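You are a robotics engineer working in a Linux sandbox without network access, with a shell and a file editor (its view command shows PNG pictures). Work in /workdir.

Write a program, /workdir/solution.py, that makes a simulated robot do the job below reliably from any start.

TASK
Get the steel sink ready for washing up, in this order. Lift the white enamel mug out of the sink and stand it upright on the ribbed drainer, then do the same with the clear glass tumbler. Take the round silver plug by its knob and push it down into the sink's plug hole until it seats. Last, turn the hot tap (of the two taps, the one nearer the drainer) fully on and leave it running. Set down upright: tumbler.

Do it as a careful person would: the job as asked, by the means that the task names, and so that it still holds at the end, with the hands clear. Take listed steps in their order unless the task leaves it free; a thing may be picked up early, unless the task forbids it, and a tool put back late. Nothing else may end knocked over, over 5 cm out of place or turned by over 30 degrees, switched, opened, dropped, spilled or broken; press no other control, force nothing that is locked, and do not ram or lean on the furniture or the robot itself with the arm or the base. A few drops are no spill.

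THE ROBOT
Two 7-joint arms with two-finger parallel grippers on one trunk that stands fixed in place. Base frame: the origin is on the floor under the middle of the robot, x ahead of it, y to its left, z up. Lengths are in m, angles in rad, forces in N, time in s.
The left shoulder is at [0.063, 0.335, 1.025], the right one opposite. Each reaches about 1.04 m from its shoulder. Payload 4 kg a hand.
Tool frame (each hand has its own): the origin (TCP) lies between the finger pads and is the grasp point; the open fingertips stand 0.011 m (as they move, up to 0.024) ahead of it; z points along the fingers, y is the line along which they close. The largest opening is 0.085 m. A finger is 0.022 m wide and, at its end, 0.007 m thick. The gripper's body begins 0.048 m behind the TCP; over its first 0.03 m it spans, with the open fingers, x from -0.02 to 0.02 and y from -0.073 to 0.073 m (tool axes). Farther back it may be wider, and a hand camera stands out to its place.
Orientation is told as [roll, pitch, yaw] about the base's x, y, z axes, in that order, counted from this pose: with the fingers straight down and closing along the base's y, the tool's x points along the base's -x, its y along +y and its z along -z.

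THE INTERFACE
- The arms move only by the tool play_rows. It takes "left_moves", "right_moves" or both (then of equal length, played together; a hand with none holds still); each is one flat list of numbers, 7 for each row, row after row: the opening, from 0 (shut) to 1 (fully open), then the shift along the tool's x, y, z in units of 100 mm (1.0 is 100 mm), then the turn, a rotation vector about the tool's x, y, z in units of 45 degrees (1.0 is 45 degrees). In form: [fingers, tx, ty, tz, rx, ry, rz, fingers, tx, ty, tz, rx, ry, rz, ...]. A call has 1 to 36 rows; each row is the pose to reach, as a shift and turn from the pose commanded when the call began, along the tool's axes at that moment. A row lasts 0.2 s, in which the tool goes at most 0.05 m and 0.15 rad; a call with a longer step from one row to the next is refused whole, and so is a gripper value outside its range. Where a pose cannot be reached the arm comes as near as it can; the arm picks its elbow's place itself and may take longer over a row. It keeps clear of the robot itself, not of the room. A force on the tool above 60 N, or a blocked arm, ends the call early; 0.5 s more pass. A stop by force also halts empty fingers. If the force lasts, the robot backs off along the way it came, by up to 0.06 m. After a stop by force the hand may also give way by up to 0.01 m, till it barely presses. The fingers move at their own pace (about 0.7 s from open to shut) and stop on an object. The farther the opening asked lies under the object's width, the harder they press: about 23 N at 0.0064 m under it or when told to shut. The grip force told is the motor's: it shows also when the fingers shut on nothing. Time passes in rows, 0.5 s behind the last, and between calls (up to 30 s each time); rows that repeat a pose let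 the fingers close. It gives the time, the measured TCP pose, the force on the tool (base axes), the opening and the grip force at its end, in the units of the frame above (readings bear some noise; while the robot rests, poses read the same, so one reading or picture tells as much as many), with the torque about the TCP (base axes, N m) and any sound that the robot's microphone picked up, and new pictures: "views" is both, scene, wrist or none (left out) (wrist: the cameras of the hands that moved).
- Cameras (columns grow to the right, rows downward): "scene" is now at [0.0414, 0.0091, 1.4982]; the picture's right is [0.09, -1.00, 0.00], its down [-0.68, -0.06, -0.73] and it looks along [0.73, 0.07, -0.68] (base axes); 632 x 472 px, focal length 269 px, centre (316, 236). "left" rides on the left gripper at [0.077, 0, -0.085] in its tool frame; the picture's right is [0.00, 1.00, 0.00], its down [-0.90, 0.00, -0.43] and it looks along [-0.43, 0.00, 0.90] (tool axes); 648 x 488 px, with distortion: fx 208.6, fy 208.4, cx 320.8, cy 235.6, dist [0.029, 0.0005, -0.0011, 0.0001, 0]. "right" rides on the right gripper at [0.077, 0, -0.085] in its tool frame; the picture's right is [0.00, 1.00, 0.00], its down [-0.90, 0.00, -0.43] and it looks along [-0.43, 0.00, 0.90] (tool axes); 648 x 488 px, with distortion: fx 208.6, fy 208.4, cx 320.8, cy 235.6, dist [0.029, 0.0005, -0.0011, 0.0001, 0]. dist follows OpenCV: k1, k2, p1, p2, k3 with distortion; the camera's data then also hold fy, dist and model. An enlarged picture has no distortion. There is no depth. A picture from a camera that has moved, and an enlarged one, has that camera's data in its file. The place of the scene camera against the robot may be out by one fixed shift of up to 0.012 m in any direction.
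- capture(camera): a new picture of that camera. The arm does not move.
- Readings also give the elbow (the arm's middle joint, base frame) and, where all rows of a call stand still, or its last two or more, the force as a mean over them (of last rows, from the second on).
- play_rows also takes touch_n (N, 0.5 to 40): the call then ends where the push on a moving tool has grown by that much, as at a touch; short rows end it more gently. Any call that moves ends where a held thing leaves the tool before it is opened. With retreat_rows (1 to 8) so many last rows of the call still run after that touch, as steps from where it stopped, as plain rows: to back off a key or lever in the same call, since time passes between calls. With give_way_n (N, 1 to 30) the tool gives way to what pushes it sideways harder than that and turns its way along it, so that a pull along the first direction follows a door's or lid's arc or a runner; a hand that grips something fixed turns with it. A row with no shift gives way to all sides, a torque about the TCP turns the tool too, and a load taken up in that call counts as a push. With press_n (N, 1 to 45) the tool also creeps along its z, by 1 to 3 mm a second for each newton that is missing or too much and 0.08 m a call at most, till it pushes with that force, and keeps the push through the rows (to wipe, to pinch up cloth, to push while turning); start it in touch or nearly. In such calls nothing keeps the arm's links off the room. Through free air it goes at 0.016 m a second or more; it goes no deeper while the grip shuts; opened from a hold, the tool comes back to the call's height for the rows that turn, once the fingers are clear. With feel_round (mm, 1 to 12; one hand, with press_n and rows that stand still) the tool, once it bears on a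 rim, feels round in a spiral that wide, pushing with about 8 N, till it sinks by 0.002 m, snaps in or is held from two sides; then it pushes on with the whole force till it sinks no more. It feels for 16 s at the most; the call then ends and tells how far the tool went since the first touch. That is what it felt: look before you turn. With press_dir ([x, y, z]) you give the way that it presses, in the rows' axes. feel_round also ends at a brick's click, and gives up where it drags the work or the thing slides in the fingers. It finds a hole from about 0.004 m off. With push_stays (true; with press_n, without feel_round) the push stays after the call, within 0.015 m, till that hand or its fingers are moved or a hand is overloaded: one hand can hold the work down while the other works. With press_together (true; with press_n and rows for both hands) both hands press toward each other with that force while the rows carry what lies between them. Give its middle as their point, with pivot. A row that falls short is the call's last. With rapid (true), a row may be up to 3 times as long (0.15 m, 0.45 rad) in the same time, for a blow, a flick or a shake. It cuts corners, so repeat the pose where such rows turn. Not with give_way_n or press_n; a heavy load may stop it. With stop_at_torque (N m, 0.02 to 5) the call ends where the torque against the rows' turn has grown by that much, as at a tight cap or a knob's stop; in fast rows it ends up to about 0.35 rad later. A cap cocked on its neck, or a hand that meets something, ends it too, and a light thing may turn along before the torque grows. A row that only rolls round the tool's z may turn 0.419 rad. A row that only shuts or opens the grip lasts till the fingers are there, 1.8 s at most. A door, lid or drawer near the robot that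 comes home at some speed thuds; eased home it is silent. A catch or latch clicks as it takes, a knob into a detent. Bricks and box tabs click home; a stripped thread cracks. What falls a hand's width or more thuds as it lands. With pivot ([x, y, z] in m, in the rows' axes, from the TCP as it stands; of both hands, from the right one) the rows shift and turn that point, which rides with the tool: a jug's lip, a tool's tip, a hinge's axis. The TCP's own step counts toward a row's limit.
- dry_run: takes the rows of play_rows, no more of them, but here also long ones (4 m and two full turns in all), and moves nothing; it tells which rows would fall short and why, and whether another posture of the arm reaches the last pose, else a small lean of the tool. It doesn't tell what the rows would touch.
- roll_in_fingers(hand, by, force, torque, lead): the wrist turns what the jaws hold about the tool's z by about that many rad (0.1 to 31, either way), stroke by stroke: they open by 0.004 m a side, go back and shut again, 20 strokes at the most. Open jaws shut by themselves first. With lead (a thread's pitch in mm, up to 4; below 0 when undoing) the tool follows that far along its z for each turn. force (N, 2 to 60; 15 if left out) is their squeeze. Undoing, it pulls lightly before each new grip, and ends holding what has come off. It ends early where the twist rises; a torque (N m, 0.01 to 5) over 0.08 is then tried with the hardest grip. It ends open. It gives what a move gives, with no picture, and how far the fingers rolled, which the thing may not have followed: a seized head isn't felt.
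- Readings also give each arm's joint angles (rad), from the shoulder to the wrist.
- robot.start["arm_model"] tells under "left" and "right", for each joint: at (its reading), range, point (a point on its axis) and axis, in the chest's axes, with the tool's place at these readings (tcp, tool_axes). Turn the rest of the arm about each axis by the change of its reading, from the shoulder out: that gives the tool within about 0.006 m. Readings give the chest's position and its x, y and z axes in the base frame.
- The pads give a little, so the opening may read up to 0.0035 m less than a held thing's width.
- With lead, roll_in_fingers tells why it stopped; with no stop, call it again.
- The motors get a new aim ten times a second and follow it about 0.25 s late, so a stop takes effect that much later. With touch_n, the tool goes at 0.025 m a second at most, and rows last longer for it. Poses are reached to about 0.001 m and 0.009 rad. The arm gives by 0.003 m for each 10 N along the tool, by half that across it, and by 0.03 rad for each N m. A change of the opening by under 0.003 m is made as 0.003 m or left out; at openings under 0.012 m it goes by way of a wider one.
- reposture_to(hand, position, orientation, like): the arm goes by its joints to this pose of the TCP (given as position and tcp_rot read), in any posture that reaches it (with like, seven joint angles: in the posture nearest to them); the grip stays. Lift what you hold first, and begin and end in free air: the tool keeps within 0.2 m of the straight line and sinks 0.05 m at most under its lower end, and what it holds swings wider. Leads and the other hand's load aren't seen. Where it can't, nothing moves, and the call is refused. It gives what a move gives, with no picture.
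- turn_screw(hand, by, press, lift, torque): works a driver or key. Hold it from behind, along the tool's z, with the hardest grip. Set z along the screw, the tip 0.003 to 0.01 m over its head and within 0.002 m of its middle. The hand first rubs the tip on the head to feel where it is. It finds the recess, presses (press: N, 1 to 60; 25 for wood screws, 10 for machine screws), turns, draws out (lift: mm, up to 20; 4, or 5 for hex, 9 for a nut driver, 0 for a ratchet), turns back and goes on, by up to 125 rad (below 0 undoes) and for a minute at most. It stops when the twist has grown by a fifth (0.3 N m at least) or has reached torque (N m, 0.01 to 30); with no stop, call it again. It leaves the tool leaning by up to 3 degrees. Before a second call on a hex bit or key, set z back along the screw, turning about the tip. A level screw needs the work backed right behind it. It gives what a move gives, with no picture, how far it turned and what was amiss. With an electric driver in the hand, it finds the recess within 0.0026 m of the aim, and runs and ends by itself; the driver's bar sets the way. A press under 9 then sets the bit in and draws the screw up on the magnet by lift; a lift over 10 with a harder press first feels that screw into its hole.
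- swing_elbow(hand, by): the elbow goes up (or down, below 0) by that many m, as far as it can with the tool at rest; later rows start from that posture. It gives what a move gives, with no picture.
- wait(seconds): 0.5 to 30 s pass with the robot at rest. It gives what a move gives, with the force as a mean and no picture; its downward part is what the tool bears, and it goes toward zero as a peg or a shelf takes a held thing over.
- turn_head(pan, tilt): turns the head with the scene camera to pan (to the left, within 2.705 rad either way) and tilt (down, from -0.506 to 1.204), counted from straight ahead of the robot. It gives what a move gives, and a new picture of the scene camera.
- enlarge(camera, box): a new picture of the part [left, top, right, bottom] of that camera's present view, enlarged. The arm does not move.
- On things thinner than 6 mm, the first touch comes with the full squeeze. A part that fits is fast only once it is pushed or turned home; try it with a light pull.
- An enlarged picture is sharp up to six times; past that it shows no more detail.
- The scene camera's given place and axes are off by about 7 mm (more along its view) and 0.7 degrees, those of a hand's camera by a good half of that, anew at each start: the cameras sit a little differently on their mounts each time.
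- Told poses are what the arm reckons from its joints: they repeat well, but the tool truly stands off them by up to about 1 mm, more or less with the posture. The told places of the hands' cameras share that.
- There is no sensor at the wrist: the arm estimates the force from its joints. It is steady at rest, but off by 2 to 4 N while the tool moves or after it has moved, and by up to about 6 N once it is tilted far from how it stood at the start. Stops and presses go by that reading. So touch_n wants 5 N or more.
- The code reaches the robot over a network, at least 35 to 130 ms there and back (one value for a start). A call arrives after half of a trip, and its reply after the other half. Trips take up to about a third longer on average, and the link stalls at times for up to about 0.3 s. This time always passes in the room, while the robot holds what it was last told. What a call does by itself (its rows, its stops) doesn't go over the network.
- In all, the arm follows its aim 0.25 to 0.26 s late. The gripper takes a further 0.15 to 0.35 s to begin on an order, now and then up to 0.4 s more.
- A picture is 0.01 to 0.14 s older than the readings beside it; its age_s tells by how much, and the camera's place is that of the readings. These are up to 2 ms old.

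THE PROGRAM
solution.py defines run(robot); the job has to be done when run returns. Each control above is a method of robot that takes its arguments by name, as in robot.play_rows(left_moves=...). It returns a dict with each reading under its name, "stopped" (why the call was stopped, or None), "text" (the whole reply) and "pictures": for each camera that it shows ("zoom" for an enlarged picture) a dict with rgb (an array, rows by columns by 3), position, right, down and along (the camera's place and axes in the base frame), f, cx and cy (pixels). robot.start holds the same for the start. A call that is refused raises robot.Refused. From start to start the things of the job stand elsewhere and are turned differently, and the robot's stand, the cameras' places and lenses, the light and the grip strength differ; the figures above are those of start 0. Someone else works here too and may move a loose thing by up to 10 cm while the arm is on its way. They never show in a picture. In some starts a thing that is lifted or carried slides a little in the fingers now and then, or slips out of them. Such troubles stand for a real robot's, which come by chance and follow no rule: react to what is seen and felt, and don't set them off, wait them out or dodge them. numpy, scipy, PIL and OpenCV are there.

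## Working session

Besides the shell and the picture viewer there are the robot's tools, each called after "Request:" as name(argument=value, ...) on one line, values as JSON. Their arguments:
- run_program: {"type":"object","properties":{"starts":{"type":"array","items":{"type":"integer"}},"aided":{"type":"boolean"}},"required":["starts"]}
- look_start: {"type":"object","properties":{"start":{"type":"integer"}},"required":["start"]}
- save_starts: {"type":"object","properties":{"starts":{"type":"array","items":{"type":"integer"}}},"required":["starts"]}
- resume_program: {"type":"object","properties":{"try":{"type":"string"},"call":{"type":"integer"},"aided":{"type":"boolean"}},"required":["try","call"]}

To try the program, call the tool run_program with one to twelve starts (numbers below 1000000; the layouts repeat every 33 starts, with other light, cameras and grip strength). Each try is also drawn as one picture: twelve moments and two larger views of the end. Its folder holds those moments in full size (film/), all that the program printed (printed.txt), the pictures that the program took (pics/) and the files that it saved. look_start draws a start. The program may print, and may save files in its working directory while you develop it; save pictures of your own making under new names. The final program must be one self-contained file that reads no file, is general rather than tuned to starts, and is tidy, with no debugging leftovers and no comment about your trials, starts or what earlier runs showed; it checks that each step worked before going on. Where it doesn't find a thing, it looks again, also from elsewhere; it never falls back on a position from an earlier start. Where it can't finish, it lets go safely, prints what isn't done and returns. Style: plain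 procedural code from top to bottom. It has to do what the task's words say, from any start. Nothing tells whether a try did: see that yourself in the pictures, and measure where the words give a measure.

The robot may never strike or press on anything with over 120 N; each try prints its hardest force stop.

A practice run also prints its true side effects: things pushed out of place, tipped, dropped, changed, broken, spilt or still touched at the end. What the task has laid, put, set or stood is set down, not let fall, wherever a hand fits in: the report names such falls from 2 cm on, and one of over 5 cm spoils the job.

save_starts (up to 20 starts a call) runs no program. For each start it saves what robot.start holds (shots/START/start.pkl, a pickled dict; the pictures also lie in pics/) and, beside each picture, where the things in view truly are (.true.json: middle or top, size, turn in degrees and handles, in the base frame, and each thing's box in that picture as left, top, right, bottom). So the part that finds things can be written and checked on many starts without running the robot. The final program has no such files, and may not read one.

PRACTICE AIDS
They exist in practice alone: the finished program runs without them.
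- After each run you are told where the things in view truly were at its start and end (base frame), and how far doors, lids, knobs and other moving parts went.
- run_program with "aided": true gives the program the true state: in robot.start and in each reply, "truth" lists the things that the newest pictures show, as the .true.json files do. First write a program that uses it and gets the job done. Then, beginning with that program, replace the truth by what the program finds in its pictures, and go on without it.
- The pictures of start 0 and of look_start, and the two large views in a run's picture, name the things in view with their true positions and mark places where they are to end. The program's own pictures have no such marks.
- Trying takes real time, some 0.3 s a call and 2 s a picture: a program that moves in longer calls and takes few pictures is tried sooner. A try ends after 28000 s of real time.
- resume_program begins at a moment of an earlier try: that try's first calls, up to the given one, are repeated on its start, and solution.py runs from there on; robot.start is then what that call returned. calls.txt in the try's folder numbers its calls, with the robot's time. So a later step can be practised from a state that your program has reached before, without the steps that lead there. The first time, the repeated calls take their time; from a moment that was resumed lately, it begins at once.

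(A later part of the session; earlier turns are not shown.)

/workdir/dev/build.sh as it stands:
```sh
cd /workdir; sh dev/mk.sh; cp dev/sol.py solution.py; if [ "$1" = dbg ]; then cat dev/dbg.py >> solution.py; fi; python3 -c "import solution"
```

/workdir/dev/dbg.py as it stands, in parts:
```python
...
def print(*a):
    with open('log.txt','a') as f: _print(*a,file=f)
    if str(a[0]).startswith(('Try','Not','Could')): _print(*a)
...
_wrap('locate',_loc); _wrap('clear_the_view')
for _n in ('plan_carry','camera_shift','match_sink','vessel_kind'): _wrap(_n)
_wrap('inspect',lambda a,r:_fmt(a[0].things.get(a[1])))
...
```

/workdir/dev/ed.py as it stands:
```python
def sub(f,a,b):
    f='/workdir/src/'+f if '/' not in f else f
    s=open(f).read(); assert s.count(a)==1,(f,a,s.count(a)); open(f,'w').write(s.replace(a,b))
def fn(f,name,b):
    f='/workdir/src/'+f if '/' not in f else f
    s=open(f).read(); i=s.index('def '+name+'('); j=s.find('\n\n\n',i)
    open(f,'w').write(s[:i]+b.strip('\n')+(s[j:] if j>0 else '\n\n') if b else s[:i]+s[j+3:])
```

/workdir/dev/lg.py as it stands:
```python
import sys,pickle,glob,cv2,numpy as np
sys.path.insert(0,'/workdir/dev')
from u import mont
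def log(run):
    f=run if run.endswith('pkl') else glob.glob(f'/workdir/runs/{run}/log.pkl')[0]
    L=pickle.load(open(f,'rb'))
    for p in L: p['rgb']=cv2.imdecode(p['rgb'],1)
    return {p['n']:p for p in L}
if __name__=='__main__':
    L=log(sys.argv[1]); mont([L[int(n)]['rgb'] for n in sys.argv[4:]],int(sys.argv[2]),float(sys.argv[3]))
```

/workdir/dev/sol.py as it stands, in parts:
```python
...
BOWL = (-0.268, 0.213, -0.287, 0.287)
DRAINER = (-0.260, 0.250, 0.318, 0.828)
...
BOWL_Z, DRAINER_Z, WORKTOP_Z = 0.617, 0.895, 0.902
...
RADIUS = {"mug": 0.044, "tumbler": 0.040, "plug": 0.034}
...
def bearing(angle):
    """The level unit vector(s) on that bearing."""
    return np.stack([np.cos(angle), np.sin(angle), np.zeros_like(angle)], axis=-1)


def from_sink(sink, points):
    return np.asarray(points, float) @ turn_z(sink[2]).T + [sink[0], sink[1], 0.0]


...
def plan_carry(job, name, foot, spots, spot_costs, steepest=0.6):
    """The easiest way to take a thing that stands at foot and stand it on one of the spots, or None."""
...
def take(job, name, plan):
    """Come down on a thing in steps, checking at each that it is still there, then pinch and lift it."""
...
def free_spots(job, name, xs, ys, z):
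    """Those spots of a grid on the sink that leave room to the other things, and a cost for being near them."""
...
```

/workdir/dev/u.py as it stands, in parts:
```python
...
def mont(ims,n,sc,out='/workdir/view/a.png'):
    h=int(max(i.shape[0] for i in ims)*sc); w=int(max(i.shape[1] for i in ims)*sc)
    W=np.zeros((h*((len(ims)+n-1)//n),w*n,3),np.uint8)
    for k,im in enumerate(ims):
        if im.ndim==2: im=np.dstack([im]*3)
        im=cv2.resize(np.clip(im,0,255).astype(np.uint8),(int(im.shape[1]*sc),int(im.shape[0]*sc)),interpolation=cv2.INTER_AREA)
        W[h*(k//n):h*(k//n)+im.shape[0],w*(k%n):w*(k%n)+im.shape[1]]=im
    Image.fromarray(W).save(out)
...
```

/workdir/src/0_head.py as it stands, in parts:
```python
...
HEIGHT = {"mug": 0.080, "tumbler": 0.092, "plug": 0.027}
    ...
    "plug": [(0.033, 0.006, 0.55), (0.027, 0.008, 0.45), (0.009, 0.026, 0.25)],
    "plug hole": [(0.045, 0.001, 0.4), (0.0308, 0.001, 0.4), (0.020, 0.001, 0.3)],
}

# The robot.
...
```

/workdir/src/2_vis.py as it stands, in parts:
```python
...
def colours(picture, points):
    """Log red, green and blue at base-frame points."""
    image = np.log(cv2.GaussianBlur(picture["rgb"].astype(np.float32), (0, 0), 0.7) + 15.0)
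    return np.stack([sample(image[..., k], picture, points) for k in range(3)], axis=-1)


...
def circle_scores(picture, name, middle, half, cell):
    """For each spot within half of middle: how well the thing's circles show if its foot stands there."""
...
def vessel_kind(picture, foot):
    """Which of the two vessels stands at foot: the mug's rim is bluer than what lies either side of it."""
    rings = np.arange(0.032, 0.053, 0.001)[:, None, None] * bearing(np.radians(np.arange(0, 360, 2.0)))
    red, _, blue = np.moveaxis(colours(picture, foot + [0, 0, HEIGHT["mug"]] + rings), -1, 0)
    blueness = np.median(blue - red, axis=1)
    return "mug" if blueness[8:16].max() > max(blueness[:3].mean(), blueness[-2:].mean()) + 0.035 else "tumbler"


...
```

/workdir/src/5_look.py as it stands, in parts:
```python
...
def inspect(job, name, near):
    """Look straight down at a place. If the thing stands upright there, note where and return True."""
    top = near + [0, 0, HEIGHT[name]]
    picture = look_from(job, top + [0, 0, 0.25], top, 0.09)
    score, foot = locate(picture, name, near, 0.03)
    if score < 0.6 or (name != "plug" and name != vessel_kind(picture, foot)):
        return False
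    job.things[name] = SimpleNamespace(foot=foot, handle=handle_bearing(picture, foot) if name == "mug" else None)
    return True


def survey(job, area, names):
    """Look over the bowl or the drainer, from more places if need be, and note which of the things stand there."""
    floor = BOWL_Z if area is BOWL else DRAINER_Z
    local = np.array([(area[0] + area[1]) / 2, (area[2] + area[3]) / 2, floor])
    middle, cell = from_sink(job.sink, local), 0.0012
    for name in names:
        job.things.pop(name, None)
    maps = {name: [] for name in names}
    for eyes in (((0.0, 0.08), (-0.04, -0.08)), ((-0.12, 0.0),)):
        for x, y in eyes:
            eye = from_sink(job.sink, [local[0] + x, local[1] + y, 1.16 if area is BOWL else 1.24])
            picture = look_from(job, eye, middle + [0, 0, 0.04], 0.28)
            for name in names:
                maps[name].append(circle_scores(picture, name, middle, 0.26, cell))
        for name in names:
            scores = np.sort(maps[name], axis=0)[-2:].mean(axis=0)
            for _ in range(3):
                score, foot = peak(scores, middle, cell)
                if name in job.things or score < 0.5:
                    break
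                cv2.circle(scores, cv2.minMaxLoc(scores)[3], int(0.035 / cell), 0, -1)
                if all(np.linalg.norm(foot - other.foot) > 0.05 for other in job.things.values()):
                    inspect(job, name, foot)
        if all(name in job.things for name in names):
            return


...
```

```bash
cd /workdir/dev && python3 - <<'EOF'
from ed import *
fn('2_vis.py','vessel_kind','''
def is_look_alike(picture, name, foot):
    """Whether the circles at foot belong to another thing than the one named: the open plug hole
    has a strainer that the plug has not, and the mug a blue rim that the tumbler has not."""
    if name == "plug":
        return circle_scores(picture, "strainer", foot, 0.015, 0.0008).max() > 0.75
    rings = np.arange(0.032, 0.053, 0.001)[:, None, None] * bearing(np.radians(np.arange(0, 360, 2.0)))
    red, _, blue = np.moveaxis(colours(picture, foot + [0, 0, HEIGHT["mug"]] + rings), -1, 0)
    blueness = np.median(blue - red, axis=1)
    blue_rim = blueness[8:16].max() > max(blueness[:3].mean(), blueness[-2:].mean()) + 0.035
    return blue_rim != (name == "mug")
''')
sub('0_head.py','''(0.020, 0.001, 0.3)],
''','''(0.020, 0.001, 0.3)],
    "strainer": [(0.020, 0.001, 1.0)],
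''')
sub('5_look.py','''(name != "plug" and name != vessel_kind(picture, foot)):''','''is_look_alike(picture, name, foot):''')
sub('5_look.py','''for _ in range(3):''','''for _ in range(4):''')
sub('/workdir/dev/dbg.py',"'vessel_kind'","'is_look_alike'")
EOF
sh build.sh dbg
```

```text
(no output)
```

Request:
run_program(starts=[18,20,21,22,23,25,26,27,28,32,45,64], aided=true)

```text
start 18: the program ran to its end; ended at 277 s after 158 calls; force stops 0; side effects: none; picture: runs/018_start18/film.png
truly, at the start (base frame, m): enamel mug middle [0.559, -0.326, 0.657], turned -98.0 degrees; catering sink drainer top [0.725, 0.345, 0.895], turned -90.0 degrees; tumbler middle [0.665, -0.283, 0.663], turned 84.0 degrees; plug middle [0.663, 0.184, 0.908], turned -113.0 degrees; catering sink plug hole top [0.73, -0.228, 0.617], turned -90.0 degrees; hot tap head middle [0.99, -0.138, 1.073], turned to 0.0 degrees (shut 0.0, open 85.0)
truly, at the end (base frame, m): enamel mug middle [0.807, 0.333, 0.935], turned -55.0 degrees; catering sink drainer top [0.725, 0.345, 0.895], turned -90.0 degrees; tumbler middle [0.601, 0.384, 0.941], turned 128.0 degrees; plug middle [0.729, -0.228, 0.63], turned -144.0 degrees; catering sink plug hole top [0.73, -0.228, 0.617], turned -90.0 degrees; hot tap head middle [0.99, -0.138, 1.073], turned to 85.0 degrees (shut 0.0, open 85.0)
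truly, parts that move: hot tap head turns from 0 (shut) to 85 (open) degrees: 0 at the start, 0 to 85 on the way, 85 at the end; cold tap head turns from 0 (shut) to 85 (open) degrees: 0 at the start, 0 to 0 on the way, 0 at the end
Trying again: the plug is no longer where it was.

start 20: the program ran to its end; ended at 275 s after 145 calls; force stops 0; side effects: none; picture: runs/018_start20/film.png
truly, at the start (base frame, m): enamel mug middle [0.802, -0.233, 0.657], turned -125.0 degrees; catering sink drainer top [0.725, 0.295, 0.895], turned -90.0 degrees; tumbler middle [0.542, -0.193, 0.663], turned 90.0 degrees; plug middle [0.596, 0.272, 0.908], turned -174.0 degrees; catering sink plug hole top [0.73, -0.278, 0.617], turned -90.0 degrees; hot tap head middle [0.99, -0.188, 1.073], turned to 0.0 degrees (shut 0.0, open 85.0)
truly, at the end (base frame, m): enamel mug middle [0.713, 0.121, 0.935], turned -92.0 degrees; catering sink drainer top [0.725, 0.295, 0.895], turned -90.0 degrees; tumbler middle [0.677, 0.451, 0.941], turned 142.0 degrees; plug middle [0.727, -0.278, 0.63], turned 137.0 degrees; catering sink plug hole top [0.73, -0.278, 0.617], turned -90.0 degrees; hot tap head middle [0.99, -0.188, 1.073], turned to 85.0 degrees (shut 0.0, open 85.0)
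truly, parts that move: hot tap head turns from 0 (shut) to 85 (open) degrees: 0 at the start, 0 to 85 on the way, 85 at the end; cold tap head turns from 0 (shut) to 85 (open) degrees: 0 at the start, 0 to 0 on the way, 0 at the end

start 21: the program ran to its end; ended at 307 s after 165 calls; force stops 0; side effects: none; picture: runs/018_start21/film.png
truly, at the start (base frame, m): enamel mug middle [0.726, -0.146, 0.657], turned 144.0 degrees; catering sink drainer top [0.725, 0.345, 0.895], turned -90.0 degrees; tumbler middle [0.85, -0.34, 0.663], turned 163.0 degrees; plug middle [0.547, 0.317, 0.908], turned 135.0 degrees; catering sink plug hole top [0.73, -0.228, 0.617], turned -90.0 degrees; hot tap head middle [0.99, -0.138, 1.073], turned to 0.0 degrees (shut 0.0, open 85.0)
truly, at the end (base frame, m): enamel mug middle [0.789, 0.31, 0.935], turned 172.0 degrees; catering sink drainer top [0.725, 0.345, 0.895], turned -90.0 degrees; tumbler middle [0.647, 0.181, 0.941], turned -172.0 degrees; plug middle [0.73, -0.228, 0.63], turned 98.0 degrees; catering sink plug hole top [0.73, -0.228, 0.617], turned -90.0 degrees; hot tap head middle [0.99, -0.138, 1.073], turned to 85.0 degrees (shut 0.0, open 85.0)
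truly, parts that move: hot tap head turns from 0 (shut) to 85 (open) degrees: 0 at the start, 0 to 85 on the way, 85 at the end; cold tap head turns from 0 (shut) to 85 (open) degrees: 0 at the start, 0 to 0 on the way, 0 at the end
Trying again: stopped in row 6 (right hand): the held thing left the tool; the commanded pose is now the measured one.

start 22: the program ran to its end; ended at 319 s after 164 calls; force stops 0; side effects: none; picture: runs/018_start22/film.png
truly, at the start (base frame, m): enamel mug middle [0.662, -0.135, 0.657], turned 111.0 degrees; catering sink drainer top [0.725, 0.395, 0.895], turned -90.0 degrees; tumbler middle [0.829, -0.203, 0.663], turned 170.0 degrees; plug middle [0.772, 0.207, 0.908], turned 174.0 degrees; catering sink plug hole top [0.73, -0.178, 0.617], turned -90.0 degrees; hot tap head middle [0.99, -0.088, 1.073], turned to 0.0 degrees (shut 0.0, open 85.0)
truly, at the end (base frame, m): enamel mug middle [0.707, 0.394, 0.935], turned 157.0 degrees; tumbler middle [0.554, 0.235, 0.941], turned -140.0 degrees; plug middle [0.728, -0.177, 0.63], turned 138.0 degrees; catering sink plug hole top [0.73, -0.178, 0.617], turned -90.0 degrees; hot tap head middle [0.99, -0.088, 1.073], turned to 85.0 degrees (shut 0.0, open 85.0)
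truly, parts that move: hot tap head turns from 0 (shut) to 85 (open) degrees: 0 at the start, 0 to 85 on the way, 85 at the end; cold tap head turns from 0 (shut) to 85 (open) degrees: 0 at the start, 0 to 0 on the way, 0 at the end
Trying again: the mug is no longer where it was.

start 23: the program ran to its end; ended at 295 s after 148 calls; force stops 0; side effects: none; picture: runs/018_start23/film.png
truly, at the start (base frame, m): enamel mug middle [0.828, -0.107, 0.657], turned 53.0 degrees; catering sink drainer top [0.725, 0.395, 0.895], turned -90.0 degrees; tumbler middle [0.696, -0.3, 0.663], turned 62.0 degrees; plug middle [0.647, 0.16, 0.908], turned -99.0 degrees; catering sink plug hole top [0.73, -0.178, 0.617], turned -90.0 degrees; hot tap head middle [0.99, -0.088, 1.073], turned to 0.0 degrees (shut 0.0, open 85.0)
truly, at the end (base frame, m): enamel mug middle [0.857, 0.399, 0.935], turned 59.0 degrees; catering sink drainer top [0.725, 0.395, 0.895], turned -90.0 degrees; tumbler middle [0.559, 0.325, 0.941], turned 151.0 degrees; plug middle [0.731, -0.177, 0.631], turned -108.0 degrees; catering sink plug hole top [0.73, -0.178, 0.617], turned -90.0 degrees; hot tap head middle [0.99, -0.088, 1.073], turned to 85.0 degrees (shut 0.0, open 85.0)
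truly, parts that move: hot tap head turns from 0 (shut) to 85 (open) degrees: 0 at the start, 0 to 85 on the way, 85 at the end; cold tap head turns from 0 (shut) to 85 (open) degrees: 0 at the start, 0 to 0 on the way, 0 at the end

start 25: the program ran to its end; ended at 269 s after 140 calls; force stops 0; side effects: none; picture: runs/018_start25/film.png
truly, at the start (base frame, m): enamel mug middle [0.737, -0.263, 0.657], turned 51.0 degrees; catering sink drainer top [0.725, 0.395, 0.895], turned -90.0 degrees; tumbler middle [0.568, -0.27, 0.663], turned -32.0 degrees; plug middle [0.736, 0.331, 0.908], turned 51.0 degrees; catering sink plug hole top [0.73, -0.178, 0.617], turned -90.0 degrees; hot tap head middle [0.99, -0.088, 1.073], turned to 0.0 degrees (shut 0.0, open 85.0)
truly, at the end (base frame, m): enamel mug middle [0.56, 0.244, 0.935], turned 90.0 degrees; catering sink drainer top [0.725, 0.395, 0.895], turned -90.0 degrees; tumbler middle [0.684, 0.517, 0.941], turned 38.0 degrees; plug middle [0.731, -0.177, 0.63], turned 8.0 degrees; catering sink plug hole top [0.73, -0.178, 0.617], turned -90.0 degrees; hot tap head middle [0.99, -0.088, 1.073], turned to 85.0 degrees (shut 0.0, open 85.0)
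truly, parts that move: hot tap head turns from 0 (shut) to 85 (open) degrees: 0 at the start, 0 to 85 on the way, 85 at the end; cold tap head turns from 0 (shut) to 85 (open) degrees: 0 at the start, 0 to 0 on the way, 0 at the end

start 26: the program ran to its end; ended at 251 s after 125 calls; force stops 0; side effects: none; picture: runs/018_start26/film.png
truly, at the start (base frame, m): enamel mug middle [0.597, -0.048, 0.657], turned 116.0 degrees; catering sink drainer top [0.725, 0.445, 0.895], turned -90.0 degrees; tumbler middle [0.82, -0.355, 0.663], turned -114.0 degrees; plug middle [0.739, 0.226, 0.908], turned -65.0 degrees; catering sink plug hole top [0.73, -0.128, 0.617], turned -90.0 degrees; hot tap head middle [0.99, -0.038, 1.073], turned to 0.0 degrees (shut 0.0, open 85.0)
truly, at the end (base frame, m): enamel mug middle [0.659, 0.444, 0.935], turned 155.0 degrees; catering sink drainer top [0.725, 0.445, 0.895], turned -90.0 degrees; tumbler middle [0.547, 0.284, 0.941], turned -54.0 degrees; plug middle [0.73, -0.128, 0.63], turned -95.0 degrees; catering sink plug hole top [0.73, -0.128, 0.617], turned -90.0 degrees; hot tap head middle [0.99, -0.038, 1.073], turned to 85.0 degrees (shut 0.0, open 85.0)
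truly, parts that move: hot tap head turns from 0 (shut) to 85 (open) degrees: 0 at the start, 0 to 85 on the way, 85 at the end; cold tap head turns from 0 (shut) to 85 (open) degrees: 0 at the start, 0 to 0 on the way, 0 at the end

start 27: the program ran to its end; ended at 285 s after 151 calls; force stops 0; side effects: none; picture: runs/018_start27/film.png
truly, at the start (base frame, m): enamel mug middle [0.797, -0.369, 0.657], turned -104.0 degrees; catering sink drainer top [0.725, 0.295, 0.895], turned -90.0 degrees; tumbler middle [0.621, -0.474, 0.663], turned -122.0 degrees; plug middle [0.628, 0.131, 0.908], turned 173.0 degrees; catering sink plug hole top [0.73, -0.278, 0.617], turned -90.0 degrees; hot tap head middle [0.99, -0.188, 1.073], turned to 0.0 degrees (shut 0.0, open 85.0)
truly, at the end (base frame, m): enamel mug middle [0.568, 0.288, 0.935], turned -35.0 degrees; catering sink drainer top [0.725, 0.295, 0.895], turned -90.0 degrees; tumbler middle [0.679, 0.448, 0.941], turned -71.0 degrees; plug middle [0.728, -0.278, 0.63], turned 137.0 degrees; catering sink plug hole top [0.73, -0.278, 0.617], turned -90.0 degrees; hot tap head middle [0.99, -0.188, 1.073], turned to 85.0 degrees (shut 0.0, open 85.0)
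truly, parts that move: hot tap head turns from 0 (shut) to 85 (open) degrees: 0 at the start, 0 to 85 on the way, 85 at the end; cold tap head turns from 0 (shut) to 85 (open) degrees: 0 at the start, 0 to 0 on the way, 0 at the end

start 28: the program ran to its end; ended at 300 s after 153 calls; force stops 0; side effects: none; picture: runs/018_start28/film.png
truly, at the start (base frame, m): enamel mug middle [0.663, -0.048, 0.657], turned 25.0 degrees; catering sink drainer top [0.725, 0.345, 0.895], turned -90.0 degrees; tumbler middle [0.648, -0.446, 0.663], turned -10.0 degrees; plug middle [0.68, 0.286, 0.908], turned 65.0 degrees; catering sink plug hole top [0.73, -0.228, 0.617], turned -90.0 degrees; hot tap head middle [0.99, -0.138, 1.073], turned to 0.0 degrees (shut 0.0, open 85.0)
truly, at the end (base frame, m): enamel mug middle [0.598, 0.47, 0.935], turned 84.0 degrees; catering sink drainer top [0.725, 0.345, 0.895], turned -90.0 degrees; tumbler middle [0.559, 0.184, 0.941], turned 76.0 degrees; plug middle [0.73, -0.228, 0.63], turned 19.0 degrees; catering sink plug hole top [0.73, -0.228, 0.617], turned -90.0 degrees; hot tap head middle [0.99, -0.138, 1.073], turned to 85.0 degrees (shut 0.0, open 85.0)
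truly, parts that move: hot tap head turns from 0 (shut) to 85 (open) degrees: 0 at the start, 0 to 85 on the way, 85 at the end; cold tap head turns from 0 (shut) to 85 (open) degrees: 0 at the start, 0 to 0 on the way, 0 at the end

start 32: the program ran to its end; ended at 302 s after 165 calls; force stops 0; side effects: none; picture: runs/018_start32/film.png
truly, at the start (base frame, m): enamel mug middle [0.638, -0.092, 0.657], turned -114.0 degrees; catering sink drainer top [0.725, 0.345, 0.895], turned -90.0 degrees; tumbler middle [0.86, -0.389, 0.663], turned -29.0 degrees; plug middle [0.776, 0.21, 0.908], turned 163.0 degrees; catering sink plug hole top [0.73, -0.228, 0.617], turned -90.0 degrees; hot tap head middle [0.99, -0.138, 1.073], turned to 0.0 degrees (shut 0.0, open 85.0)
truly, at the end (base frame, m): enamel mug middle [0.635, 0.33, 0.935], turned -103.0 degrees; tumbler middle [0.567, 0.183, 0.941], turned -15.0 degrees; plug middle [0.729, -0.228, 0.63], turned 157.0 degrees; catering sink plug hole top [0.73, -0.228, 0.617], turned -90.0 degrees; hot tap head middle [0.99, -0.138, 1.073], turned to 85.0 degrees (shut 0.0, open 85.0); glasswasher start button middle [0.482, 0.88, 1.061], slid to -0.0 (shut 0.0, open 0.002)
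truly, parts that move: hot tap head turns from 0 (shut) to 85 (open) degrees: 0 at the start, 0 to 85 on the way, 85 at the end; glasswasher start button slides from 0 (shut) to 2 (open) mm: -0 at the start, -0 to -0 on the way, -0 at the end; cold tap head turns from 0 (shut) to 85 (open) degrees: 0 at the start, 0 to 0 on the way, 0 at the end
Trying again: the tumbler is no longer where it was.

start 45: the program ran to its end; ended at 202 s after 108 calls; force stops 0; side effects: none; picture: runs/018_start45/film.png
truly, at the start (base frame, m): enamel mug middle [0.686, 0.534, 0.657], turned -42.0 degrees; catering sink drainer top [0.339, 0.757, 0.895], turned -45.0 degrees; tumbler middle [0.595, 0.382, 0.663], turned -94.0 degrees; plug middle [0.267, 0.542, 0.908], turned -98.0 degrees; catering sink plug hole top [0.748, 0.355, 0.617], turned -45.0 degrees; hot tap head middle [0.868, 0.603, 1.073], turned to 0.0 degrees (shut 0.0, open 85.0)
truly, at the end (base frame, m): enamel mug middle [0.517, 0.744, 0.935], turned 26.0 degrees; catering sink drainer top [0.339, 0.757, 0.895], turned -45.0 degrees; tumbler middle [0.301, 0.768, 0.941], turned -43.0 degrees; plug middle [0.749, 0.352, 0.63], turned -147.0 degrees; catering sink plug hole top [0.748, 0.355, 0.617], turned -45.0 degrees; hot tap head middle [0.868, 0.603, 1.073], turned to 85.0 degrees (shut 0.0, open 85.0)
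truly, parts that move: hot tap head turns from 0 (shut) to 85 (open) degrees: 0 at the start, 0 to 85 on the way, 85 at the end; cold tap head turns from 0 (shut) to 85 (open) degrees: 0 at the start, 0 to 0 on the way, 0 at the end

start 64: the program ran to its end; ended at 244 s after 138 calls; force stops 0; side effects: none; picture: runs/018_start64/film.png
truly, at the start (base frame, m): enamel mug middle [0.611, -0.462, 0.657], turned 42.0 degrees; catering sink drainer top [0.969, -0.127, 0.895], turned -135.0 degrees; tumbler middle [0.298, -0.555, 0.663], turned 96.0 degrees; plug middle [0.875, -0.054, 0.908], turned -80.0 degrees; catering sink plug hole top [0.568, -0.535, 0.617], turned -135.0 degrees; hot tap head middle [0.815, -0.656, 1.073], turned to 0.0 degrees (shut 0.0, open 85.0)
truly, at the end (base frame, m): enamel mug middle [0.849, -0.229, 0.935], turned 64.0 degrees; catering sink drainer top [0.969, -0.127, 0.895], turned -135.0 degrees; tumbler middle [0.73, -0.121, 0.941], turned 170.0 degrees; plug middle [0.567, -0.534, 0.63], turned -100.0 degrees; catering sink plug hole top [0.568, -0.535, 0.617], turned -135.0 degrees; hot tap head middle [0.815, -0.656, 1.073], turned to 85.0 degrees (shut 0.0, open 85.0)
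truly, parts that move: hot tap head turns from 0 (shut) to 85 (open) degrees: 0 at the start, 0 to 85 on the way, 85 at the end; cold tap head turns from 0 (shut) to 85 (open) degrees: 0 at the start, 0 to 0 on the way, 0 at the end
Trying again: the tumbler is no longer where it was.
```

```bash
cd /workdir
grep -B7 -A12 'Trying' runs/018_start21/log.txt | grep -v -e is_look -e 'inspect' | cut -c1-200; grep -h locate runs/01[78]*/log.txt | grep ' 0.015 ' | awk '{print $4, $(NF-2)}' | sort | uniq -c | awk '{printf "%s:%s°x%s ",$2,$3,$1}'
```

```text
  239 locate pic#125 plug [ 0.6024 -0.0779  0.617 ] 0.02 -> (0.9491, [ 0.6024 -0.0784  0.617 ]) ERR [1.4 0.6 0.5] tilt 0 yaw 99.0
  241 feel_toward [ 0.6024 -0.0784  0.652   0.5236  0.      0.    ] 7 0.005 -> False at [ 0.6023 -0.0779  0.6519  0.5186  0.002   0.002 ] F [1.1 0.8 1. ] w 0.045 el 1.194
  243 set_fingers 0 -> None at [ 0.6022 -0.078   0.6521  0.5206  0.002   0.002 ] F [1.1 0.4 0.7] w 0.0201 el 1.194
    carry 128 245 [0.6026, -0.0784, 0.6921] 0.0201 42.8
  245 locate pic#129 plug [ 0.6026 -0.0783  0.6571] 0.015 -> (0.6377, [ 0.6029 -0.0783  0.6571]) ERR [1.9 0.7 0.6] tilt 0 yaw 99.0
  ! call 130 ['stopped in row 6 (right hand): the held thing left the tool; the commanded pose is now the measured one']
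    carry 130 247 [0.6798, -0.1677, 0.6972] 0.0 34.2
Trying again: stopped in row 6 (right hand): the held thing left the tool; the commanded pose is now the measured one.
  248 set_fingers 0.044 -> None at [ 0.6797 -0.1678  0.6972  0.4206 -0.002  -0.002 ] F [ 0.2  0.9 -0.9] w 0.0443 el 1.1912
  251 set_fingers 0.085 -> None at [ 0.6028 -0.1685  0.8093  0.0086 -0.004   0.002 ] F [-0.7  0.3 -1.5] w 0.0853 el 1.304
  251 locate pic#134 plug [ 0.6797 -0.1677  0.617 ] 0.03 -> (1.09, [ 0.6526 -0.1406  0.617 ]) ERR [ 1.6 -0.6  0.5] tilt 0 yaw 98.0
  251 plan_carry plug [ 0.6526 -0.1406  0.617 ] [[ 0.7304 -0.2277  0.617 ]] [0.] 0.3 -> {cost=0.01321 hand=right held=[-0.     0.     0.035] take=[ 0.6526 -0.1406  0.652   0.3491  0.      0.    ] put=
  253 locate pic#136 plug [ 0.6526 -0.1406  0.617 ] 0.02 -> (1.097, [ 0.6526 -0.1396  0.617 ]) ERR [1.6 0.4 0.5] tilt 0 yaw 98.0
  255 locate pic#138 plug [ 0.6526 -0.1396  0.617 ] 0.02 -> (1.012, [ 0.6526 -0.1396  0.617 ]) ERR [1.6 0.4 0.5] tilt 0 yaw 98.0
  257 feel_toward [ 0.6526 -0.1396  0.652   0.3491  0.      0.    ] 7 0.005 -> False at [ 0.6526 -0.1394  0.6517  0.3466  0.002  -0.002 ] F [-1.6  2.9  0.5] w 0.044 el 1.1759
  258 set_fingers 0 -> None at [ 0.6527 -0.1394  0.652   0.3476 -0.005  -0.    ] F [-1.5  2.1  0.8] w 0.0205 el 1.1748
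    carry 141 260 [0.6523, -0.1401, 0.6923] 0.0205 42.2
  260 locate pic#142 plug [ 0.6524 -0.1401  0.6573] 0.015 -> (0.63, [ 0.6529 -0.1399  0.6573]) ERR [ 1.9  0.1 -0.2] tilt 0 yaw 99.0
mug:1°x8 mug:10°x1 mug:11°x2 mug:13°x1 mug:2°x22 mug:3°x10 mug:4°x2 mug:5°x1 mug:6°x1 mug:8°x1 mug:9°x1 plug:0°x63 plug:1°x16 tumbler:10°x1 tumbler:11°x1 tumbler:18°x1 tumbler:2°x7 tumbler:3°x23 tumbler:4°x13 tumbler:5°x2 tumbler:6°x2 tumbler:7°x1 tumbler:9°x3 
```

```bash
cd /workdir && for f in runs/016*/printed.txt runs/01[78]*/log.txt; do awk -v f=$f '/set_fingers 0 ->/{g=$0} /locate/ && / 0.015 /{t=$(NF-2); if(prev!=g){a=t; prev=g} else if(t>=7||a>=7){split(g,x,"[][]"); split(x[2],p," "); split(x[5],w," "); print substr(f,6,11),$3,$4,"lean",p[5],"w",w[2],"tilt",a,t,"grip",ff, "dz",$(NF-4)}} /    carry/{ff=$NF}' $f; done
```

```text
016_start4/ pic#49 mug lean 0.604 w 0.0133 tilt 7 6 grip 28.6 dz 27.6]
017_start13 pic#78 tumbler lean 0.52 w 0.012 tilt 9 9 grip 21.2 dz 1.6]
017_start14 pic#78 tumbler lean 0.522 w 0.011 tilt 3 7 grip 32.6 dz ]
017_start19 pic#90 mug lean 0.447 w 0.0088 tilt 9 13 grip 42.9 dz 7.6]
017_start6/ pic#59 mug lean 0.599 w 0.0115 tilt 1 10 grip 42.5 dz 3.4]
018_start21 pic#51 mug lean 0.449 w 0.0093 tilt 2 8 grip 43.1 dz 5.4]
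018_start21 pic#78 tumbler lean 0.525 w 0.0112 tilt 3 11 grip 43.5 dz 3.3]
018_start23 pic#51 mug lean 0.597 w 0.012 tilt 11 11 grip 34.4 dz ]
018_start23 pic#76 tumbler lean 0.595 w 0.0111 tilt 6 18 grip 35.3 dz 3.8]
018_start25 pic#71 tumbler lean 0.299 w 0.0077 tilt 3 9 grip 43.0 dz 1.2]
018_start32 pic#92 tumbler lean 0.302 w 0.0068 tilt 2 10 grip 36.8 dz 2.7]
```

```bash
cd /workdir && grep -B5 -A9 'pic#49' runs/016_start4/printed.txt | cut -c1-190; grep -B4 -A8 'pic#76' runs/018_start23/log.txt | cut -c1-190; cd dev; python3 - <<'EOF'
from lg import *
a=log('016_start4'); b=log('018_start23')
ims=[p['rgb'] for p in a.values() if p['load'] and p['load']['name']=='mug'][:2]+[p['rgb'] for p in b.values() if p['load'] and p['load']['name']=='tumbler'][:2]
mont(ims,4,.55)
EOF
```

```text
    carry 44 84 [0.864, -0.1755, 0.7154] 0.0084 28.6
  84 locate pic#45 mug [ 0.8644 -0.1352  0.6549] 0.015 -> (0.3847, [ 0.8656 -0.1369  0.6549]) ERR [-1.6  6.7 26.9] tilt 7 yaw 52.0
    carry 46 87 [0.6867, -0.094, 0.8509] 0.0084 28.6
    carry 47 90 [0.6873, -0.092, 1.0308] 0.008 29.0
    carry 48 93 [0.7295, 0.1405, 1.0055] 0.008 28.6
  93 locate pic#49 mug [0.7161 0.1794 0.9456] 0.015 -> (0.179, [0.7193 0.162  0.9456]) ERR [ -3.5 -10.9  27.6] tilt 6 yaw 71.0
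    carry 50 95 [0.7291, 0.1389, 0.983] 0.008 28.9
    carry 51 96 [0.7302, 0.1395, 0.9784] 0.0088 28.8
  96 feel_toward [0.729  0.1398 0.94   0.3491 0.6    0.    ] 6 0.003 -> True at [0.7302 0.1395 0.9784 0.3426 0.599  0.01  ] F [-0.9 -0.8  3.8] w 0.0088 el 1.274
    carry 52 98 [0.7292, 0.1395, 0.9789] 0.0088 28.8
  98 feel_toward [0.729  0.1398 0.94   0.3491 0.6    0.    ] 6 0.003 -> True at [0.7292 0.1395 0.9789 0.3496 0.602  0.    ] F [-0.4 -1.9  0.9] w 0.0088 el 1.2749
    carry 53 99 [0.7292, 0.1396, 0.9774] 0.0381 0.1
  99 set_fingers 0.038 -> None at [ 0.7292  0.1396  0.9774  0.3516  0.592  -0.005 ] F [-0.1 -1.3 -0.8] w 0.0381 el 1.2722
  101 feel_toward [0.7292 0.1395 1.0089 0.3496 0.602  0.    ] 20 0.005 -> False at [ 0.7288  0.1394  1.0093  0.3506  0.6    -0.007 ] F [0.3 0.1 0. ] w 0.0381 el 1.277
  116 locate pic#60 mug [0.7148 0.1777 0.895 ] 0.03 -> (0.8306, [0.7229 0.1746 0.895 ]) ERR [ 1.1 -0.2  0. ] tilt 0 yaw 71.0
    carry 72 148 [0.7072, -0.2665, 0.725] 0.0105 34.9
  148 locate pic#73 tumbler [ 0.6953 -0.3005  0.6525] 0.015 -> (0.472, [ 0.6965 -0.2967  0.6525]) ERR [-1.5  0.3  3.5] tilt 6 yaw 62.0
    carry 74 154 [0.5739, 0.1654, 1.0984] 0.0071 34.6
    carry 75 157 [0.528, 0.3324, 1.0156] 0.0061 35.3
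  157 locate pic#76 tumbler [0.5605 0.3138 0.9438] 0.015 -> (0.5898, [0.5598 0.3132 0.9438]) ERR [ -4.2 -12.8   3.8] tilt 18 yaw 138.0
    carry 77 160 [0.5302, 0.3322, 0.9878] 0.0061 34.7
    carry 78 162 [0.5296, 0.3327, 0.979] 0.0061 34.2
  162 feel_toward [0.5293 0.3319 0.952  1.0472 0.6    0.    ] 6 0.003 -> True at [ 0.5296  0.3327  0.979   1.0496  0.6    -0.004 ] F [ 1.2  0.  -0.1] w 0.0061 el 1.275
    carry 79 163 [0.5291, 0.3324, 0.9789] 0.0061 34.6
  163 feel_toward [0.5293 0.3319 0.952  1.0472 0.6    0.    ] 6 0.003 -> True at [ 0.5291  0.3324  0.9789  1.0496  0.6    -0.004 ] F [0.4 0.2 0.6] w 0.0061 el 1.276
    carry 80 164 [0.5292, 0.3325, 0.9789] 0.038 0.1
  164 set_fingers 0.038 -> None at [0.5292 0.3325 0.9789 1.0436 0.605  0.003 ] F [1.6 0.  0.6] w 0.038 el 1.2769
  166 feel_toward [ 0.5291  0.3324  1.0089  1.0496  0.6    -0.004 ] 20 0.005 -> False at [0.5289 0.333  1.0089 1.0456 0.595  0.002 ] F [ 1.3 -0.1 -1.4] w 0.038 el 1.278
```

View /workdir/view/a.png

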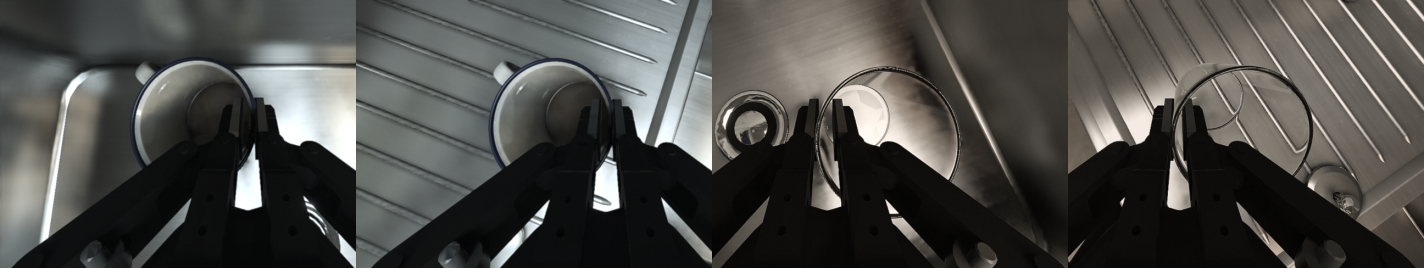

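```bash
cd /workdir/dev && cat > sc.py <<'EOF'
import re,glob,sys,numpy as np
o={}
for pat in sys.argv[1:]:
  for f in glob.glob(f'/workdir/runs/{pat}_*/log.txt') or glob.glob(f'/workdir/runs/{pat}_*/printed.txt'):
    for l in open(f):
        m=re.search(r'locate pic#(\d+) ([a-z ]+) \[.*?\] ([\d.]+) -> \(([-\d.]+),.*ERR \[(.*?)\]',l)
        if m:
            e=np.hypot(*[float(x) for x in m[5].split()][:2])
            o.setdefault((m[2],m[3],e<15),[]).append((float(m[4]),round(e,1),f.split('/')[3]+'#'+m[1]))
for k in sorted(o):
    v=sorted(o[k]); print(k[0],k[1],k[2],len(v),'low' if k[2] else 'high',[(a,c) for a,b,c in (v[:3] if k[2] else v[-3:])],'maxerr',max((float(b),c) for a,b,c in v) if k[2] else '')
EOF
python3 sc.py 016 017 018
cat > cov.py <<'EOF'
from sol import *
import sol,sys
name=sys.argv[1]
res=[]
def fake(job,name,plan,push=0): res.append(plan)
sol.carry=fake
rows={}
for S in ([.748,.355,.785],[.568,-.535,-.785],[.73,-.128,0],[.73,-.278,0]):
    S=np.array(S); A=DRAINER if len(sys.argv)>2 else BOWL; m=RADIUS[name]+.006
    for x in np.linspace(A[1]-m,A[0]+m,8):
        r=''
        for y in np.linspace(A[3]-m,A[2]+m,7):
            job=SimpleNamespace(sink=S,hand='right',things={name:SimpleNamespace(foot=from_sink(S,[x,y,BOWL_Z if A is BOWL else DRAINER_Z]),handle=S[2]+np.arctan2(-y,-x) if name=='mug' else None)})
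            if name=='plug': spots,costs,st=from_sink(S,[[0,0,BOWL_Z]]),np.zeros(1),.3
            else: spots,costs=free_spots(job,name,np.arange(-.17,.12,.08),np.arange(.41,.74,.08),DRAINER_Z); st=.6
            stops=np.vstack([free_spots(job, name, (-0.13, -0.05), (-0.13, -0.04, 0.06, 0.15), BOWL_Z)[0],free_spots(job, name, (-0.19, -0.1), (0.39, 0.47), DRAINER_Z)[0]])
            p=plan_carry(job,name,job.things[name].foot,stops,np.zeros(len(stops)),1.05)
            r+=' %s%x'%(p.hand[0],round(p.take[4]/.075)) if p else ' --'
        rows.setdefault(round(x,3),[]).append(r)
for x,r in rows.items(): print('%6.3f'%x,' |'.join(r))
EOF
(python3 cov.py mug > /tmp/a; python3 cov.py plug >>/tmp/a)& python3 cov.py tumbler; python3 cov.py plug d; wait; cat /tmp/a
```

```text
mug 0.015 True 72 low [(0.179, '016_start4#49'), (0.3179, '018_start23#51'), (0.3847, '016_start4#45')] maxerr (11.4, '016_start4#49')
mug 0.02 False 2 high [(0.1563, '018_start22#42'), (0.1687, '017_start19#63')] maxerr 
mug 0.02 True 72 low [(0.6538, '016_start31#33'), (0.6644, '018_start64#33'), (0.6829, '017_start15#40')] maxerr (3.7, '017_start9#42')
mug 0.03 False 3 high [(0.1133, '018_start22#46'), (0.3509, '017_start19#67'), (0.9655, '017_start6#35')] maxerr 
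mug 0.03 True 109 low [(0.8078, '017_start17#61'), (0.8104, '017_start10#61'), (0.8105, '018_start22#55')] maxerr (4.4, '017_start15#32')
plug 0.015 True 113 low [(0.4296, '018_start22#117'), (0.4451, '017_start10#105'), (0.4502, '018_start18#111')] maxerr (10.1, '018_start23#100')
plug 0.02 False 10 high [(0.9302, '017_start18#154'), (0.9308, '017_start18#142'), (0.9493, '017_start18#130')] maxerr 
plug 0.02 True 118 low [(0.7235, '018_start22#111'), (0.7543, '018_start18#107'), (0.7584, '018_start32#112')] maxerr (2.0, '016_start30#93')
plug 0.03 False 10 high [(0.8635, '017_start18#152'), (0.8651, '017_start18#134'), (0.8667, '017_start18#140')] maxerr 
plug 0.03 True 130 low [(0.7945, '016_start30#19'), (0.8018, '016_start30#106'), (0.8072, '016_start30#91')] maxerr (2.7, '017_start15#108')
plug hole 0.04 True 35 low [(0.9626, '018_start64#83'), (0.9705, '016_start31#71'), (0.9786, '017_start7#115')] maxerr (3.3, '018_start45#73')
tumbler 0.015 True 78 low [(0.342, '018_start27#96'), (0.3484, '018_start18#70'), (0.3585, '018_start18#73')] maxerr (13.5, '018_start23#76')
tumbler 0.02 False 4 high [(0.2492, '016_start16#67'), (0.2907, '018_start64#52'), (0.3441, '018_start32#69')] maxerr 
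tumbler 0.02 True 78 low [(0.5903, '018_start27#67'), (0.6144, '017_start15#64'), (0.6186, '018_start64#66')] maxerr (3.0, '018_start45#53')
tumbler 0.03 False 4 high [(0.2487, '018_start32#74'), (0.2881, '016_start16#71'), (0.3039, '018_start64#56')] maxerr 
tumbler 0.03 True 117 low [(0.7844, '016_start16#77'), (0.8189, '017_start13#67'), (0.8278, '017_start13#37')] maxerr (4.4, '016_start1#61')
 0.167  l0 l0 l9 l9 l9 lb -- | ra r9 r9 r0 r9 r0 r0 | la ra r9 r9 r9 r9 ra | ra r9 r9 r9 r9 r9 ra
 0.111  l0 l0 l5 l3 l7 l8 lc | r7 r3 r7 r2 r5 r0 r0 | ra l6 r7 r5 r5 r4 r7 | r7 r5 r7 r3 r5 r4 r7
 0.056  l0 l0 l1 l0 l4 l6 la | r0 r0 r1 r0 r1 r0 r0 | r7 l4 r3 r2 r1 r0 r0 | r6 r2 r2 r0 r2 r0 r0
 0.000  l0 l0 l0 l0 l2 l5 l8 | r0 r0 r0 r0 r0 r0 r0 | l0 l1 r0 r0 r0 r0 r0 | r0 r0 r0 r0 r0 r0 r0
-0.055  l0 l0 l0 l0 l0 l3 l7 | r0 r0 r0 r0 r0 r0 r0 | l0 r0 r0 r0 r0 r0 r0 | r0 r0 r0 r0 r0 r0 r0
-0.111  l0 l0 l0 l0 l0 l0 l6 | r0 r0 r0 r0 r0 r0 r0 | l0 r0 r0 r0 r0 r0 r0 | l0 r0 r0 r0 r0 r0 r0
-0.166  l0 l0 l0 l0 l0 l0 l4 | r0 r0 r0 r0 r0 r0 r0 | l0 r0 r0 r0 r0 r0 r0 | l0 r0 r0 r0 r0 r0 r0
-0.222  l0 l0 l0 l0 l0 l0 la | r0 r0 r0 r0 r0 r0 r0 | ra r0 r0 r0 r0 r0 ra | ra r0 r0 r0 r0 r0 ra
 0.210  l6 l5 l5 l5 l5 l5 l5 | -- -- -- -- -- rd rb | lc lb lb la la la la | lb la la la la lb lb
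 0.149  l4 l3 l2 l1 l1 l1 l1 | -- -- -- -- rd rb r9 | la l9 l8 l8 l7 l7 l8 | l8 l8 l7 l7 l8 l8 l9
 0.087  l2 l0 l0 l0 l0 l0 l0 | -- -- -- re rc ra r7 | l8 l7 l6 l5 l5 l5 l5 | l6 l5 l5 l5 l5 l6 l7
 0.026  l0 l0 l0 l0 l0 l0 l0 | -- -- -- rd ra r8 r6 | l5 l4 l4 l3 l3 l3 l3 | l3 l3 l3 l3 l3 l4 l4
-0.036  l0 l0 l0 l0 l0 l0 l0 | -- -- re rb r9 r6 r4 | l3 l2 l1 l0 l0 l0 l0 | l1 l0 l0 l0 l0 l1 l2
-0.097  l0 l0 l0 l0 l0 l0 l0 | -- le rd ra r8 r5 r3 | l1 l0 l0 l0 l0 l0 l0 | l0 l0 l0 l0 l0 l0 l0
-0.159  l0 l0 l0 l0 l0 l0 l0 | ld lc lb r9 r6 r4 r2 | l0 l0 l0 l0 l0 l0 l0 | l0 l0 l0 l0 l0 l0 l0
-0.220  l0 l0 l0 l0 l0 l0 l0 | lb la l9 l7 r6 r3 r0 | l0 l0 l0 l0 l0 l0 l0 | l0 l0 l0 l0 l0 l0 r0
 0.163  l0 l0 l8 l8 l8 la -- | rc r8 r7 r8 r7 r0 r0 | rc ra r9 r9 r9 r9 ra | ra r9 r8 r9 r8 r9 ra
 0.109  l0 l0 l5 l4 l6 l8 lb | r7 r4 r5 r3 r5 r0 r0 | ra r7 r6 r5 r5 r4 r7 | r7 r5 r5 r4 r5 r4 r7
 0.054  l0 l0 l0 l1 l3 l6 la | r0 r0 r1 r1 r1 r0 r0 | r8 r5 r3 r2 r1 r0 r0 | r6 r0 r1 r1 r1 r0 r0
-0.000  l0 l0 l0 l0 l1 l5 l8 | r0 r0 r0 r0 r0 r0 r0 | l0 l0 r0 r0 r0 r0 r0 | r0 r0 r0 r0 r0 r0 r0
-0.055  l0 l0 l0 l0 l0 l3 la | r0 r0 r0 r0 r0 r0 r0 | l0 l0 r0 r0 r0 r0 r0 | r0 r0 r0 r0 r0 r0 r0
-0.109  l0 l0 l0 l0 l0 l1 l9 | r0 r0 r0 r0 r0 r0 r0 | l0 l0 r0 r0 r0 r0 r0 | l0 r0 r0 r0 r0 r0 r0
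-0.164  l0 l0 l0 l0 l0 l0 l8 | r0 r0 r0 r0 r0 r0 r0 | l0 l0 r0 r0 r0 r0 r0 | l0 l0 r0 r0 r0 r0 r0
-0.218  -- l0 l0 l0 l0 l0 la | ra r0 r0 r0 r0 r0 ra | ra l0 l0 r0 r0 r0 ra | ra l0 l0 r0 r0 r0 ra
 0.173  l9 la la la lb lb -- | r9 ra ra ra ra ra r9 | rd lb rb ra ra ra r9 | ra ra ra ra ra ra r9
 0.116  l9 l2 l5 l5 l6 l9 ld | rb r5 r5 r5 r5 r2 rc | ra l7 r6 r5 r5 r5 r9 | r9 r5 r5 r5 r5 r5 r9
 0.058  la l1 l3 l2 l4 l7 la | ra r1 r3 r0 r3 r1 ra | ra l4 r4 r3 r3 r1 ra | ra r3 r3 r2 r3 r2 ra
 0.001  la l0 l0 l0 l2 l5 lb | ra r0 r0 r0 r0 r0 ra | ra l2 r2 r0 r0 r0 ra | ra r1 r0 r0 r0 r0 ra
-0.056  la l0 l0 l0 l1 l3 la | ra r0 r0 r0 r0 r0 ra | ra l0 r0 r0 r0 r0 ra | ra r0 r0 r0 r0 r0 ra
-0.113  la l0 l0 l0 l0 l2 la | ra r0 r0 r0 r0 r0 ra | ra r0 r0 r0 r0 r0 ra | ra r0 r0 r0 r0 r0 ra
-0.171  la l0 l0 l0 l0 l1 la | ra r0 r0 r0 r0 r0 ra | ra r0 r0 r0 r0 r0 ra | ra r0 r0 r0 r0 r0 ra
-0.228  -- l9 la la la l9 l9 | r9 ra ra r9 r9 -- -- | r9 r9 ra r9 r9 ra r9 | r9 r9 r9 r8 r8 r9 r9
```

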